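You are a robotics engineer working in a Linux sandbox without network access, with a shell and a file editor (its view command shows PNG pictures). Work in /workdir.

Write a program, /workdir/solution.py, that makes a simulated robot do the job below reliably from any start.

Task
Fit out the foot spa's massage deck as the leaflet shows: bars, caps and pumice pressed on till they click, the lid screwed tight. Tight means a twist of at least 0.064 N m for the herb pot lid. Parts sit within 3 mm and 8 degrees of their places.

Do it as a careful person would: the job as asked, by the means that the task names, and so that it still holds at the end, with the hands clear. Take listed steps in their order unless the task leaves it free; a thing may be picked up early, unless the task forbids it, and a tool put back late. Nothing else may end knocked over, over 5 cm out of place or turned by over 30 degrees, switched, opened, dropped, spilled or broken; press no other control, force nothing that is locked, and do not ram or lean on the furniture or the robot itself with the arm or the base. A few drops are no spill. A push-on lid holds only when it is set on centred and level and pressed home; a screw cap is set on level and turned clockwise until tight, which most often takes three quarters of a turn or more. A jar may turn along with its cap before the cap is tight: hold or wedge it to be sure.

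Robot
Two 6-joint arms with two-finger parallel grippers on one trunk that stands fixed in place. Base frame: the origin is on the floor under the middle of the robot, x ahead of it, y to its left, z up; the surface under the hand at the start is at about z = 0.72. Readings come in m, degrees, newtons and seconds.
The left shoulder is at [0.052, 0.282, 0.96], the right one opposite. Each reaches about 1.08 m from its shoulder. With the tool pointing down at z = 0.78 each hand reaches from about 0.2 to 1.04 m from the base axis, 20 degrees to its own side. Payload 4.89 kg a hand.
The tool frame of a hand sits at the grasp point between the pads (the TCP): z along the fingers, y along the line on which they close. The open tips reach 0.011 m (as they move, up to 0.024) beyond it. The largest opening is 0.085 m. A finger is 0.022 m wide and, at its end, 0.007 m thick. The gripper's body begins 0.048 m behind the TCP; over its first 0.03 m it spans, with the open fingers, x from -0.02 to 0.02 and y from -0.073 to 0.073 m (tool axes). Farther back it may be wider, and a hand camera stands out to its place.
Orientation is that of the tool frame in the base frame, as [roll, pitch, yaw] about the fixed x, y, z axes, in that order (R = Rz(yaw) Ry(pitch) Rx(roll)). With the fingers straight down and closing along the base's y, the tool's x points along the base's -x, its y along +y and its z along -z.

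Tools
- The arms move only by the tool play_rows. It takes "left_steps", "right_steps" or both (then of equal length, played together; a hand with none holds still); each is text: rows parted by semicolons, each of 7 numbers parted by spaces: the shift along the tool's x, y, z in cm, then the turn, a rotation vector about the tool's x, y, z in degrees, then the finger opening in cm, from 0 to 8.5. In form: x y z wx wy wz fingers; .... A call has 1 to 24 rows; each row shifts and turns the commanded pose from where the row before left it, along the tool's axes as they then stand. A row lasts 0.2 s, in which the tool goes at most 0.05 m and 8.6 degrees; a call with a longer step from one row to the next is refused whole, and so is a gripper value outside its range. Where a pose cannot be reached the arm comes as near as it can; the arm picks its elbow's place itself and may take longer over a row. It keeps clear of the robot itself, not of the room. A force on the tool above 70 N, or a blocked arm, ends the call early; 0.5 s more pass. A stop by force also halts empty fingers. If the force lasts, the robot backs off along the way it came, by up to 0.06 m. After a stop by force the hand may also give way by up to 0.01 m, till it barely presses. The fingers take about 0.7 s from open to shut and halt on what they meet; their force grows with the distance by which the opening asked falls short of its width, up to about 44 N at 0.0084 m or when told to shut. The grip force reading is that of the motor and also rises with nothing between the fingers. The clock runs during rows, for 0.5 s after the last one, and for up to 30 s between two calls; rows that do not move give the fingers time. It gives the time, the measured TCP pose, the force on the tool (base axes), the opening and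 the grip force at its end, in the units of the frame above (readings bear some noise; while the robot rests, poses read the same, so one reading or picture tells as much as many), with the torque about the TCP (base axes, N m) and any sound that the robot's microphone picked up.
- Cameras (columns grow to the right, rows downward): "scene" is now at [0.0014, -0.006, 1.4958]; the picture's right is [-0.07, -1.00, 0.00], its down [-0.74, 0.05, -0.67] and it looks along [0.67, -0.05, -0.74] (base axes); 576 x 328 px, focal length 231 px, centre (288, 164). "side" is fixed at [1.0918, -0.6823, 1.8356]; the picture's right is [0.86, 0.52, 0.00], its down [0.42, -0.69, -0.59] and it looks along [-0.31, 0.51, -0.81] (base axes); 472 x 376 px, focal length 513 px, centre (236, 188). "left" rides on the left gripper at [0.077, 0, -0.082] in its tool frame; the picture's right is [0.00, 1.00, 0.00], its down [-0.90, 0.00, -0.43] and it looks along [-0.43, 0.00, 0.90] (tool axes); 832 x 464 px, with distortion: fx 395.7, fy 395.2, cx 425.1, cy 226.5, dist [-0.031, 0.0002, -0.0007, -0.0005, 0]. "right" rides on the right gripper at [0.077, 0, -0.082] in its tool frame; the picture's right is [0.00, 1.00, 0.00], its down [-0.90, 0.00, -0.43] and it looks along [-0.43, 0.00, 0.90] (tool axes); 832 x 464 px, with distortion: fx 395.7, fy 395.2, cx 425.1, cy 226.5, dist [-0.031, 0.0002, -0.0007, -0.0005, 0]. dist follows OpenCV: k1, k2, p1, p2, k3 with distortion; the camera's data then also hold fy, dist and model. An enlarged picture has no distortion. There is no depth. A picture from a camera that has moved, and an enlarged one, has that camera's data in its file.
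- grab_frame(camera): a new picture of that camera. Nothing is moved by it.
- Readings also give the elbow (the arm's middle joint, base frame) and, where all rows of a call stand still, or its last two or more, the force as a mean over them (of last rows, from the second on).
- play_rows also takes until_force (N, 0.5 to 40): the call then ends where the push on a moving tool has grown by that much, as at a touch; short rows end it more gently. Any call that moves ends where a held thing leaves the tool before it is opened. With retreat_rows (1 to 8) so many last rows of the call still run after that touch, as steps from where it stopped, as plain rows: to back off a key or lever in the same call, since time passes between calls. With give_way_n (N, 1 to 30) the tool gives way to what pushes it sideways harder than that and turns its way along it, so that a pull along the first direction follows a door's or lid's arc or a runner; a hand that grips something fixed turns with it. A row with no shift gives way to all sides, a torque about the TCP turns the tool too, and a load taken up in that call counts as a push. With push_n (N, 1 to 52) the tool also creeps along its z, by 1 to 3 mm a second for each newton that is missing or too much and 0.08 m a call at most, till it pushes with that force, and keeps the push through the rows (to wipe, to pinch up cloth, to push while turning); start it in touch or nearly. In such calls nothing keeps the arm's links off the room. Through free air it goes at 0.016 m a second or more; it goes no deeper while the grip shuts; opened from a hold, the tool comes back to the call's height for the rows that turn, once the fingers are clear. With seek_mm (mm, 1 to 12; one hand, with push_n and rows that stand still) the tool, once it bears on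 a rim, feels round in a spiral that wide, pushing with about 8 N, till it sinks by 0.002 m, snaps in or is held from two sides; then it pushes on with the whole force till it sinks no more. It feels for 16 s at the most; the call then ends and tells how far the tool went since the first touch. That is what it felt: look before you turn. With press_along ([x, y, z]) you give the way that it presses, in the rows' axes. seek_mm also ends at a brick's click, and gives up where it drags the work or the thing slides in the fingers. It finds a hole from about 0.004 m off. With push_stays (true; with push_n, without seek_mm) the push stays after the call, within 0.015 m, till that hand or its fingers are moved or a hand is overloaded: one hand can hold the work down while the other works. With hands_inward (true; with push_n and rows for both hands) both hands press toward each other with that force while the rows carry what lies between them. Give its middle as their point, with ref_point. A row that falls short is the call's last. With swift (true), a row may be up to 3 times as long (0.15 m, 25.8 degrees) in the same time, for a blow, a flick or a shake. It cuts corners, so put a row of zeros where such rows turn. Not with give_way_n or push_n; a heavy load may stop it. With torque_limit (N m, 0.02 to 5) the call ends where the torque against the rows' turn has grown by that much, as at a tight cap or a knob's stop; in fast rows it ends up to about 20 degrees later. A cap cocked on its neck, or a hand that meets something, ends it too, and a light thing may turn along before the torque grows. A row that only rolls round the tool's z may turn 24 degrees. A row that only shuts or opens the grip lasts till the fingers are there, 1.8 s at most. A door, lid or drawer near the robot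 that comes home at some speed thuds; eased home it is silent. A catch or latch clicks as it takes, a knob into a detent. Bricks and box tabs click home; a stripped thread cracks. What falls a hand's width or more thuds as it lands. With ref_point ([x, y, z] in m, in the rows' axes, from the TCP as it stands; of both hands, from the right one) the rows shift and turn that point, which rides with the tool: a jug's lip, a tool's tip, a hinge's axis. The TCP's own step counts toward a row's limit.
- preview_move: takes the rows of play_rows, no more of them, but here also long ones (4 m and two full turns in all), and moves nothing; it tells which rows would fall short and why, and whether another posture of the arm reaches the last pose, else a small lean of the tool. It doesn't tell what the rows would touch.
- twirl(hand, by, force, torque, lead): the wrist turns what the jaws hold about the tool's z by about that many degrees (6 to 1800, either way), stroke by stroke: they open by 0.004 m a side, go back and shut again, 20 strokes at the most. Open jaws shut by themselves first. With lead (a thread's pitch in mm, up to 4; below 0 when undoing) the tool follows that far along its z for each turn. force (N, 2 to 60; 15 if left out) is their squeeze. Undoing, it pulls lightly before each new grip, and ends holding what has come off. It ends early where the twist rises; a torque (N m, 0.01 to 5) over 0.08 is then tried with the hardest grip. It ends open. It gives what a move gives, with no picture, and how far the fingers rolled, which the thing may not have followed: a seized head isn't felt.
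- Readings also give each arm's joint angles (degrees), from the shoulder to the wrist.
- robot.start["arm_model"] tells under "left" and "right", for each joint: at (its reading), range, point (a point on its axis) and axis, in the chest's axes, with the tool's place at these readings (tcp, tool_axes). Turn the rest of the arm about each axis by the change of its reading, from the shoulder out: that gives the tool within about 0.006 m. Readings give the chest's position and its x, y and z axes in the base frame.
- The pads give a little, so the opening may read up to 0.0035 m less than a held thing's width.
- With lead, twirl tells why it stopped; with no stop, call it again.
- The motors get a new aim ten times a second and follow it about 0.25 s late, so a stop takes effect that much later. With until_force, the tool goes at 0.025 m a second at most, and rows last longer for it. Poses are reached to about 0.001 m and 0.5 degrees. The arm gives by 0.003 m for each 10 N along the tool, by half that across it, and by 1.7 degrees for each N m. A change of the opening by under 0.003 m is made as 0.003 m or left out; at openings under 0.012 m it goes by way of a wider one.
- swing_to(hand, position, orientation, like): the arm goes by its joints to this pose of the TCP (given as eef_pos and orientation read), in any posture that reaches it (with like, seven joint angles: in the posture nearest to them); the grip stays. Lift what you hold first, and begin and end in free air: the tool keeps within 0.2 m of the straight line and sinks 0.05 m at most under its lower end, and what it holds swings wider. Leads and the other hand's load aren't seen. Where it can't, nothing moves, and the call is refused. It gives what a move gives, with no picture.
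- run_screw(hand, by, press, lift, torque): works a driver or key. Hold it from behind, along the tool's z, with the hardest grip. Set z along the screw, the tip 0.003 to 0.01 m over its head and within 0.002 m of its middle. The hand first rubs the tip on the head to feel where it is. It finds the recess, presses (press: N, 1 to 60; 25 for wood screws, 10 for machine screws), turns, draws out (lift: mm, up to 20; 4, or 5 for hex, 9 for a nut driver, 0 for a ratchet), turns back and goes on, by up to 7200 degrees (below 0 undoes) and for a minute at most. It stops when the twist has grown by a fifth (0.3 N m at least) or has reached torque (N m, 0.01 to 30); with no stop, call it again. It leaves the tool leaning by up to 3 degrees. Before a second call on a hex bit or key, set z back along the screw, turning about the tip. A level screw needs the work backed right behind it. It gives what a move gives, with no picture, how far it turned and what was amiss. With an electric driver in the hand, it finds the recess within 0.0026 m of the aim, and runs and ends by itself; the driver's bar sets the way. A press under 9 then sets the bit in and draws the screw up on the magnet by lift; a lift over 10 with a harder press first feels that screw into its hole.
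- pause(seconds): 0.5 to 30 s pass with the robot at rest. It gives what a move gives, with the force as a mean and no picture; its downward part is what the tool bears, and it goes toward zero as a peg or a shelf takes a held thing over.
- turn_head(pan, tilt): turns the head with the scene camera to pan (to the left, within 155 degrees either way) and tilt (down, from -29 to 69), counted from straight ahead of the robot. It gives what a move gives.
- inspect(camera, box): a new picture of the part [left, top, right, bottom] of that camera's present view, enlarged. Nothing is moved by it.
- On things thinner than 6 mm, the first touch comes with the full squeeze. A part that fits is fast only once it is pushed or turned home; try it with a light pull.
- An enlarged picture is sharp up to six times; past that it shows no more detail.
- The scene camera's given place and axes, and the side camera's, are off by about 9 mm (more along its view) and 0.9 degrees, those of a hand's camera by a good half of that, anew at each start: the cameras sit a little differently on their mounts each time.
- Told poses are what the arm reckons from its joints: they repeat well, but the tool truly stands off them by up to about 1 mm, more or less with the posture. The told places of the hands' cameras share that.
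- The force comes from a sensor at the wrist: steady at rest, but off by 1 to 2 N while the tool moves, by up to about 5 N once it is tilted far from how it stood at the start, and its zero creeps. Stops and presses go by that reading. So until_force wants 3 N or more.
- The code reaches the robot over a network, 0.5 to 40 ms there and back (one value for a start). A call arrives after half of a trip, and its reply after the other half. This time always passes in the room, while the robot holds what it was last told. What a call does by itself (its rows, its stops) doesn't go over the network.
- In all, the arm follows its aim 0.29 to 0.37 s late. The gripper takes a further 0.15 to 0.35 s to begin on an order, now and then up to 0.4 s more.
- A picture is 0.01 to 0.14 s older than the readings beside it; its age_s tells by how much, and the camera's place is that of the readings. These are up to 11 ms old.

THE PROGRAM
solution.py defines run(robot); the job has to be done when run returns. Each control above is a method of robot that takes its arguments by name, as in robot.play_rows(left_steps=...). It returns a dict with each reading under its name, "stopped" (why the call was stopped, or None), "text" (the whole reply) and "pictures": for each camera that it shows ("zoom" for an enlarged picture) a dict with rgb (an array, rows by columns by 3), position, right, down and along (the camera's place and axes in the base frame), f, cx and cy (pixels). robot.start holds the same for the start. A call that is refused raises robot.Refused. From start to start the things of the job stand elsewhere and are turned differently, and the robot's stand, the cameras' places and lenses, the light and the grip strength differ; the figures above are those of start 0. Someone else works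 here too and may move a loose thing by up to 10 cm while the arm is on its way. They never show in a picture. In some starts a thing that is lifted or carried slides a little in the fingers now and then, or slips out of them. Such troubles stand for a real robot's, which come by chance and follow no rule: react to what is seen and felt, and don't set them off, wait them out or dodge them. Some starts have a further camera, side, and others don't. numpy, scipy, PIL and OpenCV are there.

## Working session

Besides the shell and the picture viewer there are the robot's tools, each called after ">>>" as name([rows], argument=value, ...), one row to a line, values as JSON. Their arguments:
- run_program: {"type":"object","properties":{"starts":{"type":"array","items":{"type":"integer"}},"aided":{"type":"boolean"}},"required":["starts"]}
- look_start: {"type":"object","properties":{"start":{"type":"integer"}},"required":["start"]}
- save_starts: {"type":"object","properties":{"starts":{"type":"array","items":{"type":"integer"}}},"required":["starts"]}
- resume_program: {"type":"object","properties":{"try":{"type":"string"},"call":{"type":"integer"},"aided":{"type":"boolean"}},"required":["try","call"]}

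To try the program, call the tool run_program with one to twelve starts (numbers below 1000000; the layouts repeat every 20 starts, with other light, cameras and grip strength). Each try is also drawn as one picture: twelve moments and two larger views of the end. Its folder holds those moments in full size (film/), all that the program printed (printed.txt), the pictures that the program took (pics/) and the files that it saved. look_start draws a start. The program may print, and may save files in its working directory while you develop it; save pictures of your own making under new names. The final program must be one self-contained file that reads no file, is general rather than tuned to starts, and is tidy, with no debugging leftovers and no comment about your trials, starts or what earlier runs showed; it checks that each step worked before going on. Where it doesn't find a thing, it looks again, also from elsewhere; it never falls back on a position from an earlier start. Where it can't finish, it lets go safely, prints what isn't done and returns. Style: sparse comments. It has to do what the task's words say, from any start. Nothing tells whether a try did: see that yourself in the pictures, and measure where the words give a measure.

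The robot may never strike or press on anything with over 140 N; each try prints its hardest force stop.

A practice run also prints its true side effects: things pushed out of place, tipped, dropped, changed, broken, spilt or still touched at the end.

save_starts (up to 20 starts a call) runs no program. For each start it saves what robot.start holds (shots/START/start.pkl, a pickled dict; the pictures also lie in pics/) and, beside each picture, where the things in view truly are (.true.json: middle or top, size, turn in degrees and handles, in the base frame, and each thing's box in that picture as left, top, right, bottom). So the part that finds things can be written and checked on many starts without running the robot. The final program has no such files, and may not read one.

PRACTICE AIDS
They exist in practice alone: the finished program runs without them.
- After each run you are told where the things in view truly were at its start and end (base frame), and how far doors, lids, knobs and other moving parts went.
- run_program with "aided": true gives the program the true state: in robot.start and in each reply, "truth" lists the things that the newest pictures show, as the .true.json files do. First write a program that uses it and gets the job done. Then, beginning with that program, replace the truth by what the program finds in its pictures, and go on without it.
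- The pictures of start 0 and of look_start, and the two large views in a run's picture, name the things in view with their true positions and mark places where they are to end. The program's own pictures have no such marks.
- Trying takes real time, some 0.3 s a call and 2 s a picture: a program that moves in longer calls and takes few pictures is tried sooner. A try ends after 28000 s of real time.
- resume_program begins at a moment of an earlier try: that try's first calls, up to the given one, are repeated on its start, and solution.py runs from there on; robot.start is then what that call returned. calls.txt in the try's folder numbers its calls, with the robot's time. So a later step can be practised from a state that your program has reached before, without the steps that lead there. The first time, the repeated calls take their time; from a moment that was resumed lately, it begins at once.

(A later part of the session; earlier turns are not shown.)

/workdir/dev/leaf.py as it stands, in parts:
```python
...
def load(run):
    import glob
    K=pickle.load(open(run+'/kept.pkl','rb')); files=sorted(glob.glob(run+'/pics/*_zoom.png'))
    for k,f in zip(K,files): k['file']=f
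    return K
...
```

```bash
cd /workdir && cat src/c_vision.py
```

```text
# ---------------------------------------------------------------- fitting shapes to pictures

def outline(view, shape, T, others=(), step=5.0):
    """Visible rim points of a shape (in its frame), their outward normals and colours, and the share in sight."""
    points, normals, owners, total = [np.zeros((0, 3))], [np.zeros((0, 2))], [], 1
    for k, piece in enumerate(shape):
        world = apply(T, piece.points)
        if not piece.traced or view.depth(world).min() < 0.03:
            continue
        uv = view.project(world)
        a = cv2.convexHull(np.float32(uv), returnPoints=False)[:, 0]
        b = np.roll(a, -1)
        edge = uv[b] - uv[a]
        length = np.linalg.norm(edge, axis=1) + 1e-9
        ends = np.cumsum(length)
        at = np.arange(0.3 * step, ends[-1], step)
        i = np.searchsorted(ends, at)
        t = 1 - (ends[i] - at) / length[i]
        za, zb = view.depth(world[a[i]]), view.depth(world[b[i]])
        t = (t * za / (t * za + (1 - t) * zb))[:, None]
        points.append(piece.points[a[i]] * (1 - t) + piece.points[b[i]] * t)
        normals.append(edge[i, ::-1] * [1, -1] / length[i, None])
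        owners += [k] * len(i)
    points, normals, owners = np.concatenate(points), np.concatenate(normals), np.array(owners, int)
    world = apply(T, points)
    uv, depth = view.project(world), view.depth(world)
    colours = np.array([piece.colour for piece in shape])[owners]
    both = np.concatenate([uv + 2 * normals, uv - 2 * normals])
    keep = np.ones(len(uv), bool)
    for k, piece in enumerate(shape):
        out, within = np.split(view.hit_depth(both, piece, T), 2)
        same = colours == piece.colour
        hidden = (np.minimum(out, within) < depth - 1.5 * MM) & ~same & (colours != 'hole')
        keep &= ~(hidden | (np.isfinite(out) & same)) | (owners == k)
    total = max(keep.sum(), 1)
    keep &= view.inside(uv)
    for pieces, where in others:
        for piece in pieces:
            out, within = np.split(view.hit_depth(both, piece, where), 2)
            keep &= ~((within < depth) | (out < depth - 12 * MM) | (np.isfinite(out) & (colours == piece.colour)))
    return points[keep], normals[keep], colours[keep], keep.sum() / total


def find_edges(view, world, normals, colours, reach):
    """For each rim point, the offset in pixels along its normal to the rim in the picture, and its strength."""
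    n = int(np.ceil(reach))
    offsets = np.arange(-n - 4, n + 5)
    line = view.project(world)[:, None] + offsets[None, :, None] * normals[:, None]
    aside = normals[:, None, ::-1] * [1, -1]
    profile = sum(view.sample(line + k * aside) for k in (-1.5, 0, 1.5)) / 3
    inner = (profile[:, 1:-7] + profile[:, 2:-6]) / 2
    outer = (profile[:, 6:-2] + profile[:, 7:-1]) / 2
    score = np.zeros(inner.shape[:2])
    for colour in set(colours):
        score[colours == colour] = contrast(inner[colours == colour], outer[colours == colour], colour)
    score *= view.inside(line[:, 4:-4], 2)
    slope = np.linalg.norm(profile[:, 2:] - profile[:, :-2], axis=2)
    left, mid, right = slope[:, 2:-4], slope[:, 3:-3], slope[:, 4:-2]
    peak = (mid >= left) & (mid >= right)
    best = np.argmax(score * (0.6 + 0.4 * peak) * (1 - 0.3 * (offsets[4:-4] / n) ** 2), axis=1)
    rows = np.arange(len(best))
    bend = np.minimum((left + right - 2 * mid)[rows, best], -1e-3)
    fine = np.clip(0.5 * (left - right)[rows, best] / bend, -1, 1)
    return best - n + fine, score[rows, best]


def rim_equations(view, rim, T, reach, frame):
    """Gaps (m) between a rim and the picture's edges, their rates per twist in frame, and their weights."""
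    points, normals, colours, _ = rim
    world = apply(T, points)
    q = apply(inv(view.cam), world)
    scale = view.f / q[:, 2]
    offset, strength = find_edges(view, world, normals, colours, np.clip(reach * np.median(scale), 2.5, 70))
    g = np.c_[normals, -(normals * q[:, :2]).sum(1) / q[:, 2]] @ view.cam[:3, :3].T @ frame[:3, :3]
    return offset / scale, np.c_[g, np.cross(apply(inv(frame), world), g)], strength * (strength > 0.25)


def robust_solve(gaps, rates, weights, soft, sigma, pull):
    """Least squares that discounts gaps well over soft, with a prior of the given spread around pull."""
    x = np.zeros(len(sigma))
    for width in (4, 2, 1, 1, 1):
        w = weights / (1 + ((gaps - rates @ x) / (soft * width)) ** 2) / max(soft * 2, 0.3 * MM) ** 2
        x = np.linalg.solve((rates.T * w) @ rates + np.diag(sigma ** -2), (rates.T * w) @ gaps + pull * sigma ** -2)
    return x


class Fit:
    """A shape fitted to a picture: its pose, the share of its rim in sight and the share of that which matches."""

    def __init__(self, view, shape, T, sigma, others=(), reach=4 * MM, rough=0.5 * MM, prior=None):
        prior = T if prior is None else prior
        self.pose, self.seen, self.match, self.holes, self.count = T, 0.0, 0.0, 0.0, 0
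        pixel = max(view.depth(T[:3, 3]), 0.05) / view.f
        last = max(0.8 * MM, 2.5 * pixel)
        reaches = [reach, *np.geomspace(max(reach, last), last, 5)]
        for k, reach in enumerate(reaches):
            if k in (0, 3):
                rim = outline(view, shape, T, others, np.clip(1.5 * MM / pixel, 3, 6))
            if len(rim[0]) < 10:
                return
            gaps, rates, weights = rim_equations(view, rim, T, reach, T)
            T = T @ twist(robust_solve(gaps, rates, weights, reach / 5, sigma, untwist(inv(T) @ prior)))
        gaps, _, weights = rim_equations(view, rim, T, last + rough, T)
        good = (weights > 0) & (np.abs(gaps) < rough + 0.7 * pixel)
        holes = rim[2] == 'hole'
        self.pose, self.seen, self.match, self.count = T, rim[3], good.mean(), good.sum()
        self.holes = good[holes].mean() if holes.any() else 0.0
        self.rms = np.median(np.abs(gaps[good])) / MM if good.any() else 9  #D
        view.marks.append((apply(T, rim[0]), good))  #D


def calibrate(views, deck, fingers):
    """The camera's place on its mount and the deck's pose, from views of the deck and of the open fingers."""
    mount = np.eye(4)
    for reach in np.array([10, 10, 8, 6, 4, 3, 2, 1.5, 1.2]) * MM:
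        blocks = []
        for view in views:
            view.cam = view.told @ mount
            for shape, T, others in ((DECK, deck, [(fingers, view.hand)]), (fingers, view.hand, ())):
                rim = outline(view, shape, T, others, 6)
                if len(rim[0]):
                    gaps, rates, weights = rim_equations(view, rim, T, reach, view.cam)
                    to_deck = inv(deck) @ view.cam
                    force = rates[:, :3] @ to_deck[:3, :3].T
                    moment = rates[:, 3:] @ to_deck[:3, :3].T + np.cross(to_deck[:3, 3], force)
                    blocks.append((gaps, np.c_[-rates, np.c_[force, moment] * (shape is DECK)], weights))
        gaps, rates, weights = (np.concatenate(column) for column in zip(*blocks))
        x = robust_solve(gaps, rates, weights, reach / 4, np.r_[spread(8, 1.5), spread(20, [0.01, 0.01, 5])],
                         np.r_[-untwist(mount), np.zeros(6)])
        mount, deck = mount @ twist(x[:6]), deck @ twist(x[6:])
    for view in views:
        view.cam = view.told @ mount
    return mount, deck, np.mean((weights > 0) & (np.abs(gaps) < 0.8 * MM))


# ---------------------------------------------------------------- finding things

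CELL = 2 * MM


def white_balance(rgb):
    """Gains that make the dark, dull parts of a picture (mat and fingers) grey."""
    _, s, v = hsv(rgb)
    dull = (s < 0.25) & (v > 30) & (v < 0.6 * np.percentile(v, 90))
    grey = rgb[dull].mean(0) if dull.sum() > 2000 else np.ones(3)
    return grey.mean() / grey


def covered(view, things):
    mask = np.zeros(view.rgb.shape[:2], np.uint8)
    for shape, T in things:
        for piece in shape:
            world = apply(T, piece.points)
            if view.depth(world).min() > 0.012:
                cv2.fillConvexPoly(mask, cv2.convexHull(np.int32(view.project(world).round())), 1)
    return cv2.dilate(mask, np.ones((3, 3), np.uint8))


def footprint(length, width, yaw, is_round):
    """A kernel that averages over a footprint and subtracts a band round it."""
    n = int((np.hypot(length, width) / 2 + 0.014) / CELL)
    x, y = np.mgrid[-n:n + 1, -n:n + 1] * CELL
    c, s = np.cos(np.radians(yaw)), np.sin(np.radians(yaw))
    box = np.maximum(np.abs(c * x + s * y) - length / 2, np.abs(c * y - s * x) - width / 2)
    gap = np.hypot(x, y) - width / 2 if is_round else box
    core, band = gap < -0.001, (gap > 0.004) & (gap < 0.012)
    return np.float32(core / core.sum() - 0.7 * band / band.sum())


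def guesses(view, colour, length, width, z, blanked, most=8):
    """Poses at height z where the picture, seen from above, shows a patch of this colour and size."""
    corners = view.on_level(view.size * np.array([[0, 0], [0, 1], [1, 0], [1, 1]]), z)[:, :2]
    low, high = np.maximum(corners.min(0), view.cam[:2, 3] - 0.6), np.minimum(corners.max(0), view.cam[:2, 3] + 0.6)
    x, y = np.meshgrid(np.arange(low[0], high[0], CELL), np.arange(low[1], high[1], CELL), indexing='ij')
    uv = np.float32(view.project(np.dstack([x, y, np.full_like(x, z)])))
    rgb = view.sample(uv)
    if colour in COLOURS:
        mask = likeness(rgb, colour)
    else:
        _, s, v = hsv(rgb)
        step = np.log((v + 8) / (cv2.medianBlur(np.uint8(np.clip(v, 0, 255)), 41) + 8.0))
        mask = ramp(s, 0.3, 0.2) * np.maximum(ramp(step, 0.15, 0.4), ramp(-step, 0.06, 0.2) * (v > 70))
    mask = np.float32(mask * view.inside(uv, 1) * (1 - cv2.remap(blanked, uv, None, cv2.INTER_NEAREST)))
    if mask.sum() * CELL ** 2 < 0.3 * length * width:
        return []
    yaws = [0] if length == width else np.arange(0, 180, 6 if length > 0.1 else 15)
    scores = np.array([cv2.filter2D(mask, -1, footprint(length, width, a, length == width),
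                                    borderType=cv2.BORDER_CONSTANT) for a in yaws])
    best, found = scores.max(0), []
    while len(found) < most and best.max() > 0.4:
        i = np.unravel_index(best.argmax(), best.shape)
        T = pose((x[i], y[i], z), yaws[scores[(slice(None), *i)].argmax()])
        local = np.abs(np.dstack([x - x[i], y - y[i]]) @ T[:2, :2])
        best[(local[..., 0] < 0.7 * length) & (local[..., 1] < 0.8 * width + 0.004)] = 0
        found.append(T)
    return found


def raised(T, dz):
    return pose((0, 0, dz)) @ T


def find_deck(view, level, fingers):
    others = [(fingers, view.hand)]
    fits = []
    for T in guesses(view, 'deck', 0.32, 0.19, level + 0.014, covered(view, others), 2):
        for turn in (90, -90):
            start = raised(T, -0.014) @ pose(yaw=turn) @ inv(PLATE)
            plate = Fit(view, DECK[:1], start, spread(25, [1, 1, 8]), others, 25 * MM)
            fits.append(Fit(view, DECK, plate.pose, spread(10, [1, 1, 2]), others, 5 * MM))
    best = max(fits, key=lambda fit: fit.count, default=None)
    return best.pose if best and best.match > 0.45 and best.seen > 0.5 else None


def fit_loose(view, kind, guess, others, level):
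    """The pose of a part that stands about at guess, or None if the picture doesn't bear it out."""
    turn = 0.01 if kind.round else 12
    turns = (0, 45, 90, 135) if kind is PAD else (0,)
    fits = [Fit(view, kind.shape, guess @ pose(yaw=a), spread([10, 10, 1], [0.01, 0.01, turn]), others, 9 * MM, kind.rough)
            for a in turns]
    fit = max(fits, key=lambda f: f.match)
    if fit.match < 0.8:
        free = Fit(view, kind.shape, fit.pose, spread([10, 10, 12], [0.01, 0.01, turn]), others, 4 * MM, kind.rough)
        if free.match > fit.match + 0.1 and -0.016 < free.pose[2, 3] - level < 0.055:
            fit = free
    view.notes.append((kind.name, round(fit.match, 2), round(fit.seen, 2), round(fit.holes, 2), (fit.pose[:3, 3] / MM).round(1).tolist()))  #D
    if fit.match < 0.65 or fit.seen < 0.55 or (kind is BAR and fit.holes < 0.5):
        return None
    return fit.pose
```

```bash
cd /workdir && cat src/d_arm.py src/z_debug.py dev/x_cal.py dev/leaf.py dev/mont.py
```

```text
# ---------------------------------------------------------------- the arms

WIDE = 0.085


class Arm:
    def __init__(self, robot, side):
        self.robot, self.side, self.reading = robot, side, robot.start
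        self.aim, self.asked = self.hand(), WIDE
        self.mount, self.gains, self.calibrated = np.eye(4), None, False
        model = robot.start['arm_model'][side]
        points, axis = np.array(model['point'], float), np.array(model['axis'][1], float)
        flat = points - np.outer(points @ axis, axis)
        self.base = points[0] + robot.start['chest position']
        self.offset = (points[5] - points[0]) @ axis
        self.span = np.linalg.norm(flat[3] - flat[1]) + np.linalg.norm(flat[4] - flat[3])
        self.wrist = np.linalg.norm(np.cross(points[6] - points[5], model['axis'][6]))
        self.tool = abs((points[5] - model['tcp']) @ model['axis'][6])
        self.rest = pose(self.base + [0.38, np.sign(self.base[1]) * 0.12, 0.08])

    def read(self, name):
        return self.reading[f'{self.side}_{name}']

    def hand(self):
        roll, pitch, yaw = self.read('orientation')
        return pose(self.read('eef_pos'), yaw, pitch, roll) @ FLIP

    def holds(self):
        return self.read('gripper_force') > 6 and self.read('width') > 0.006

    def spare_reach(self, T):
        """How much farther the arm could stretch with the hand at T; below zero if it can't get there."""
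        p = T[:3, 3] + self.tool * T[:3, 2] - self.base
        radius = np.hypot(*p[:2])
        if radius < 0.3:
            return -1.0
        bearing = np.arctan2(p[1], p[0]) - np.arcsin(self.offset / radius)
        if abs(yaw_of(T) - np.degrees(bearing)) > 160 or abs(yaw_of(T)) > 150:
            return -1.0
        across = np.array([-np.sin(bearing), np.cos(bearing), 0])
        ahead = np.cross(across, T[:3, 2])
        return self.span - np.linalg.norm(p - self.offset * across - self.wrist * ahead / np.linalg.norm(ahead))

    def drawn_in(self, T, spare=0.02):
        """T, moved toward the arm's base as far as needed to be in easy reach."""
        way = (self.base - T[:3, 3]) * [1, 1, 0]
        way *= 0.01 / np.linalg.norm(way)
        for _ in range(40):
            if not -1 < self.spare_reach(T) < spare:
                break
            T = pose(way) @ T
        return T

    def play(self, path, **options):
        """Takes the hand through the poses of path, one a row. False if it was stopped on the way."""
        for first in range(0, len(path), 24):
            poses = [self.aim] + path[first:first + 24]
            rows = [[*untwist(FLIP @ inv(a) @ b @ FLIP) / spread(10, 1), self.asked * 100] for a, b in zip(poses, poses[1:])]
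            text = '; '.join(' '.join(f'{v:.4f}' for v in row) for row in rows)
            self.reading = self.robot.play_rows(**{f'{self.side}_steps': text}, **options)
            self.aim = poses[-1]
            extra(self.reading)  #D
            if self.reading['stopped'] or 'push_n' in options:
                self.aim = self.hand()
            if self.reading['stopped']:
                return False
        if np.linalg.norm(self.aim[:3, 3] - self.hand()[:3, 3]) > 4 * MM:
            log('off aim', self.aim[:3, 3], self.hand()[:3, 3])  #D
        return True

    def line(self, T, stride, eased):
        a, b = (np.r_[P[:3, 3], Rotation.from_matrix(P[:3, :3]).as_euler('xyz', True)[::-1]] for P in (self.aim, T))
        n = max(np.linalg.norm(b[:3] - a[:3]) / stride, np.abs(b[3:] - a[3:]).sum() / 8)
        n = int(np.ceil(1.5 * n if eased else n)) + eased
        t = np.linspace(0, 1, max(n, 1) + 1)[1:]
        return [pose(v[:3], *v[3:]) for v in a + np.outer(t * t * (3 - 2 * t) if eased else t, b - a)]

    def go(self, T, settle=1, stride=0.045):
        return self.play(self.line(T, stride, True) + [T] * settle)

    def feel(self, T, force, stride=2 * MM):
        """Goes slowly toward T; False if it met something."""
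        return self.play(self.line(T, stride, False), until_force=force)

    def push(self, force, rows, **options):
        self.play([self.aim] * rows, push_n=force, **options)

    def grip(self, opening, wait=1):
        self.asked = float(np.clip(opening, 0, WIDE))
        self.play([self.aim] * (1 + wait))

    def fingers(self):
        return gripper_shape(self.read('width'))

    def look(self, point=None, radius=0.0):
        """A picture of the hand camera's whole view, or enlarged to a ball round point."""
        box = np.array([0, 0, 832, 464])
        if point is not None:
            q = apply(inv(self.hand() @ CAMERA @ self.mount), point)
            half = np.clip(radius * 396 / q[2], 40, 232) * np.array([832 / 464, 1])
            middle = np.clip(q[:2] / q[2] * 396 + [425, 226], half, box[2:] - half)
            box = np.r_[middle - half, middle + half]
        picture = self.robot.inspect(camera=self.side, box=[int(round(v)) for v in box])['pictures']['zoom']
        if self.gains is None:
            self.gains = white_balance(picture['rgb'])
        view = View(picture, self.gains, self.mount)
        keep(self, view, picture)  #D
        return view


import pickle, time, os
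np.set_printoptions(precision=4, suppress=True, linewidth=220)
KEPT, STATE = [], {'calls': 0, 'clock': 0}
KNOWN = {'stopped', 'text', 'clock', 'pictures', 'chest position', 'chest axes', 'head pan, tilt', 'truth'}
_init = View.__init__
def _new(self, *a):
    _init(self, *a); self.marks = []; self.notes = []
View.__init__ = _new
def log(*a):
    print('[%5.0f #%d]' % (STATE['clock'], len(KEPT) - 1), *a, flush=True)
def extra(r):
    STATE['clock'] = r.get('clock', STATE['clock'])
    more = [l for l in r['text'].split('\n') if not l.startswith(('left_', 'right_', 'left j', 'right j', 'clock', 'chest', 'head pan', 'truth'))]
    more = [l.replace('the force on the tool changed by as much as was asked; the commanded pose now lies on the row\'s line, as far along as the tool got', 'touch') for l in more]
    if more: log('   ~', ' | '.join(more)[:400])
def flush():
    for k in KEPT:
        v = k.pop('view', None)
        if v is not None:
            k['marks'] = [(v.project(P).astype(np.float16), g) for P, g in v.marks]; k['notes'] = v.notes
def keep(arm, view, picture):
    for k in KEPT[:-8]:
        v = k.pop('view', None)
        if v is not None:
            k['marks'] = [(v.project(P).astype(np.float16), g) for P, g in v.marks]; k['notes'] = v.notes
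    KEPT.append(dict(view=view, side=arm.side, gains=arm.gains, mount=arm.mount, width=arm.read('width'), hand=arm.hand(),
                     pic={k: v for k, v in picture.items() if k != 'rgb'}, clock=STATE['clock'], ctx=pickle.dumps(STATE.get('ctx', lambda: None)())))
def dump():
    flush(); pickle.dump(KEPT, open('kept.pkl', 'wb'))


def run(robot):
    arms = [Arm(robot, s) for s in ('left', 'right')]
    fingers = gripper_shape(0.0852)
    deck = None
    for arm in arms[::-1]:
        other = arms[1 - arms.index(arm)]
        other.go(other.rest)
        sgn = np.sign(arm.base[1])
        arm.go(pose((0.55, 0.12 * sgn, 1.08)), 2)
        v = arm.look()
        d = find_deck(v, 0.725, fingers)
        log(arm.side, 'deck', d is not None and (d[:3, 3], yaw_of(d), tilt_of(d)))
        deck = pose(d[:3, 3], yaw_of(d)); views = [v]
        for yaw, h, pitch in ((70, .15, 0), (0, .11, 0), (-70, .15, 0), (-40, .13, 25), (40, .13, 25)):
            c = apply(deck, (0, -0.015, 0))
            T = arm.drawn_in(pose(c + [0, 0, h], yaw * -sgn) @ pose((-0.02 - pitch * .003, 0, 0), pitch=-pitch))
            arm.go(T, 2); views.append(arm.look())
        for n in (4, 6):
            mount, D, q = calibrate(views[:n], deck, fingers)
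            log(n, 'mount', untwist(mount) / spread(1, 1), 'deck', D[:3, 3] / MM, yaw_of(D), q)
    dump()
import sys,pickle,json; sys.path.insert(0,'dev')
from lib import *
from mont import mont
X0=[705,755,705,555,605,655,655,605,655,705,755,755,555,605,655,705,705,655,655,755]
Y0=[135,185,-15,135,35,35,85,185,135,185,135,35,35,-15,185,85,185,-15,85,135]
DECKS={s:np.array([X0[s]+40,Y0[s]-185,728])*MM for s in range(20)}
def load(run):
    import glob
    K=pickle.load(open(run+'/kept.pkl','rb')); files=sorted(glob.glob(run+'/pics/*_zoom.png'))
    for k,f in zip(K,files): k['file']=f
    return K
def view_of(k,mount=None):
    return View({**k['pic'],'rgb':cv2.imread(k['file'])[...,::-1]},k['gains'],k['mount'] if mount is None else mount)
if __name__=='__main__':
    out=[]
    for s in range(20):
        d=pickle.load(open(f'shots/{s}/start.pkl','rb')); v=View(d['pictures']['right'],np.ones(3),np.eye(4))
        x,y=np.meshgrid(np.arange(.26,.05,-.0015),np.arange(.33,-.33,-.0015),indexing='ij')
        q=(np.dstack([x,y,x*0-.008])+DECKS[s]-v.cam[:3,3])@v.cam[:3,:3]; u=q[...,:2]/q[...,2:]; u*=1-.031*(u**2).sum(-1,keepdims=True)
        im=np.uint8(np.clip(v.sample(u*v.f+v.centre),0,255))[...,::-1].copy()
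        for xx in(.14,.17,.2): r=int((.26-xx)/.0015); im[r,::3]=(0,0,255)
        im[::3,220]=(0,0,255); cv2.putText(im,str(s),(2,14),0,.5,(0,255,255),1); out.append(im)
    mont(out,'pics/m1.png',4)
    for s in(0,11,5,12):
        K=load(f'runs/007_start{s}'); f=gripper_shape(.0852)
        vs=[view_of(k) for k in K[:6]]; m,D,q=calibrate(vs,pose(DECKS[s]),f)
        sift=cv2.SIFT_create(3000); fe=[sift.detectAndCompute(cv2.cvtColor(np.uint8(np.clip(v.rgb,0,255)),cv2.COLOR_RGB2GRAY),None) for v in vs]; P=[]
        for a,b in((0,4),(0,5),(4,5)):
            for m1,m2 in cv2.BFMatcher().knnMatch(fe[a][1],fe[b][1],k=2):
                if m1.distance<.75*m2.distance:
                    da,db=vs[a].rays(fe[a][0][m1.queryIdx].pt),vs[b].rays(fe[b][0][m1.trainIdx].pt); oa,ob=vs[a].cam[:3,3],vs[b].cam[:3,3]
                    t=np.linalg.lstsq(np.c_[da,-db],ob-oa,rcond=None)[0]
                    if np.linalg.norm(oa+da*t[0]-ob-db*t[1])<.0015: P.append(oa+da*t[0]-DECKS[s])
        P=np.array(P); P=P[(P[:,0]>.13)&(P[:,0]<.4)&(P[:,2]>.005)]
        c=np.linalg.lstsq(np.c_[np.ones(len(P)),P[:,1:]],P[:,0],rcond=None)[0]; print(s,len(P),c,P.min(0),P.max(0))
import sys, cv2, numpy as np
def mont(files, out, cols, scale=1.0, rot=False, label=True):
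    ims=[]
    for f in files:
        im=cv2.imread(f) if isinstance(f,str) else f.copy()
        if rot: im=im[::-1,::-1].copy()
        if scale!=1: im=cv2.resize(im,None,fx=scale,fy=scale,interpolation=cv2.INTER_AREA)
        if label and isinstance(f,str): cv2.putText(im,f.split('/')[-1][:-4],(3,14),0,.5,(0,255,255),1)
        ims.append(im)
    h=max(i.shape[0] for i in ims); w=max(i.shape[1] for i in ims)
    rows=-(-len(ims)//cols)
    G=np.zeros((rows*h,cols*w,3),np.uint8)
    for k,i in enumerate(ims): G[k//cols*h:k//cols*h+i.shape[0],k%cols*w:k%cols*w+i.shape[1]]=i
    cv2.imwrite(out,G)
if __name__=='__main__':
    mont(sys.argv[4:],sys.argv[1],int(sys.argv[2]),abs(float(sys.argv[3])),float(sys.argv[3])<0)
```

View /workdir/start0/pics/000_side.png

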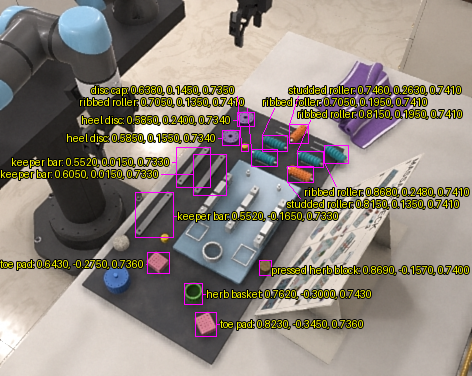

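```bash
cd /workdir && ls runs/007_start0 runs/007_start0/pics | head -50; cat runs/007_start0/printed.txt; python3 - <<'E'
import json,glob
d=json.load(open(glob.glob('shots/0/pics/*side.true.json')[0]))
print(type(d))
for t in (d if isinstance(d,list) else d['things']): print(t)
E
```

```text
runs/007_start0:
calls.txt
film
film.png
kept.pkl
pics
printed.txt
solution.py

runs/007_start0/pics:
000_left.json
000_left.png
000_right.json
000_right.png
000_scene.json
000_scene.png
000_side.json
000_side.png
004_zoom.json
004_zoom.png
006_zoom.json
006_zoom.png
009_zoom.json
009_zoom.png
011_zoom.json
011_zoom.png
014_zoom.json
014_zoom.png
016_zoom.json
016_zoom.png
020_zoom.json
020_zoom.png
023_zoom.json
023_zoom.png
025_zoom.json
025_zoom.png
028_zoom.json
028_zoom.png
030_zoom.json
030_zoom.png
033_zoom.json
033_zoom.png
[    5 #0] right deck (array([ 0.7468, -0.0499,  0.7239]), np.float64(0.5751807030420553), np.float64(0.1989404716357976))
[   26 #5] 4 mount [ 1.4282  0.4247 -4.6933  0.107  -0.1243  0.5768] deck [744.8781 -50.2121 728.0919] 0.04557075007367816 0.8015903067020068
[   26 #5] 6 mount [ 1.4283  0.3477 -4.5484  0.1065 -0.1267  0.6046] deck [744.8628 -50.2052 727.9324] 0.016148711228895198 0.8226877874297394
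[   36 #6] left deck (array([ 0.7471, -0.0437,  0.7293]), np.float64(0.39066588661475954), np.float64(0.16594361998413468))
[   56 #11] 4 mount [-3.1741 -1.4944  0.5628 -0.1492 -0.3117  0.2244] deck [745.7293 -49.6177 730.0775] 0.021969348287338635 0.7863568215892054
[   56 #11] 6 mount [-3.1234 -1.5447  0.7301 -0.148  -0.305   0.2339] deck [745.7414 -49.647  729.8751] 0.020874481000242896 0.808167380892362
<class 'dict'>
{'name': 'ribbed roller', 'centre': [0.868, 0.248, 0.741], 'size': [0.026, 0.077, 0.026], 'yaw': -102.0, 'tilt': 0, 'foot_top_z': [0.728, 0.753], 'box': [324, 145, 348, 163]}
{'name': 'studded roller', 'centre': [0.815, 0.135, 0.741], 'size': [0.026, 0.077, 0.026], 'yaw': -90.0, 'tilt': 0, 'foot_top_z': [0.728, 0.753], 'box': [287, 166, 313, 182]}
{'name': 'ribbed roller', 'centre': [0.815, 0.195, 0.741], 'size': [0.026, 0.077, 0.026], 'yaw': -90.0, 'tilt': 0, 'foot_top_z': [0.728, 0.753], 'box': [297, 151, 323, 167]}
{'name': 'ribbed roller', 'centre': [0.705, 0.195, 0.741], 'size': [0.026, 0.077, 0.026], 'yaw': -90.0, 'tilt': 0, 'foot_top_z': [0.728, 0.753], 'box': [262, 135, 287, 151]}
{'name': 'studded roller', 'centre': [0.746, 0.263, 0.741], 'size': [0.026, 0.077, 0.026], 'yaw': 173.0, 'tilt': 0, 'foot_top_z': [0.728, 0.753], 'box': [289, 124, 308, 143]}
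{'name': 'ribbed roller', 'centre': [0.705, 0.135, 0.741], 'size': [0.026, 0.077, 0.026], 'yaw': -90.0, 'tilt': 0, 'foot_top_z': [0.728, 0.753], 'box': [251, 149, 277, 166]}
{'name': 'heel disc', 'centre': [0.585, 0.24, 0.734], 'size': [0.048, 0.048, 0.013], 'yaw': -83.0, 'tilt': 0, 'foot_top_z': [0.728, 0.741], 'box': [237, 112, 254, 126]}
{'name': 'toe pad', 'centre': [0.643, -0.275, 0.736], 'size': [0.04, 0.034, 0.017], 'yaw': 174.0, 'tilt': 0, 'foot_top_z': [0.728, 0.745], 'box': [147, 252, 169, 273]}
{'name': 'heel disc', 'centre': [0.585, 0.155, 0.734], 'size': [0.048, 0.048, 0.013], 'yaw': -89.0, 'tilt': 0, 'foot_top_z': [0.728, 0.741], 'box': [222, 130, 239, 145]}
{'name': 'toe pad', 'centre': [0.823, -0.345, 0.736], 'size': [0.04, 0.034, 0.017], 'yaw': -32.0, 'tilt': 0, 'foot_top_z': [0.728, 0.745], 'box': [195, 312, 216, 336]}
{'name': 'herb basket', 'centre': [0.762, -0.3, 0.743], 'size': [0.039, 0.039, 0.03], 'yaw': -83.0, 'tilt': 0, 'foot_top_z': [0.728, 0.758], 'box': [184, 283, 202, 304]}
{'name': 'pressed herb block', 'centre': [0.869, -0.157, 0.74], 'size': [0.028, 0.028, 0.024], 'yaw': -87.0, 'tilt': 0, 'foot_top_z': [0.728, 0.752], 'box': [259, 260, 271, 275]}
{'name': 'keeper bar', 'centre': [0.605, 0.015, 0.733], 'size': [0.144, 0.016, 0.01], 'yaw': -89.0, 'tilt': 0, 'foot_top_z': [0.728, 0.738], 'box': [193, 154, 226, 195]}
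{'name': 'keeper bar', 'centre': [0.552, 0.015, 0.733], 'size': [0.144, 0.016, 0.01], 'yaw': -89.0, 'tilt': 0, 'foot_top_z': [0.728, 0.738], 'box': [176, 147, 210, 187]}
{'name': 'keeper bar', 'centre': [0.552, -0.165, 0.733], 'size': [0.144, 0.016, 0.01], 'yaw': -89.0, 'tilt': 0, 'foot_top_z': [0.728, 0.738], 'box': [135, 192, 173, 237]}
{'name': 'disc cap', 'centre': [0.638, 0.145, 0.735], 'size': [0.018, 0.018, 0.014], 'yaw': -136.0, 'tilt': 0, 'foot_top_z': [0.728, 0.742], 'box': [241, 144, 248, 151]}
```

```bash
cd /workdir && python3 dev/mont.py pics/m1.png 2 1 runs/007_start0/pics/004_zoom.png runs/007_start0/pics/006_zoom.png runs/007_start0/pics/009_zoom.png runs/007_start0/pics/020_zoom.png runs/007_start11/pics/004_zoom.png runs/007_start12/pics/004_zoom.png
```

```text
(no output)
```

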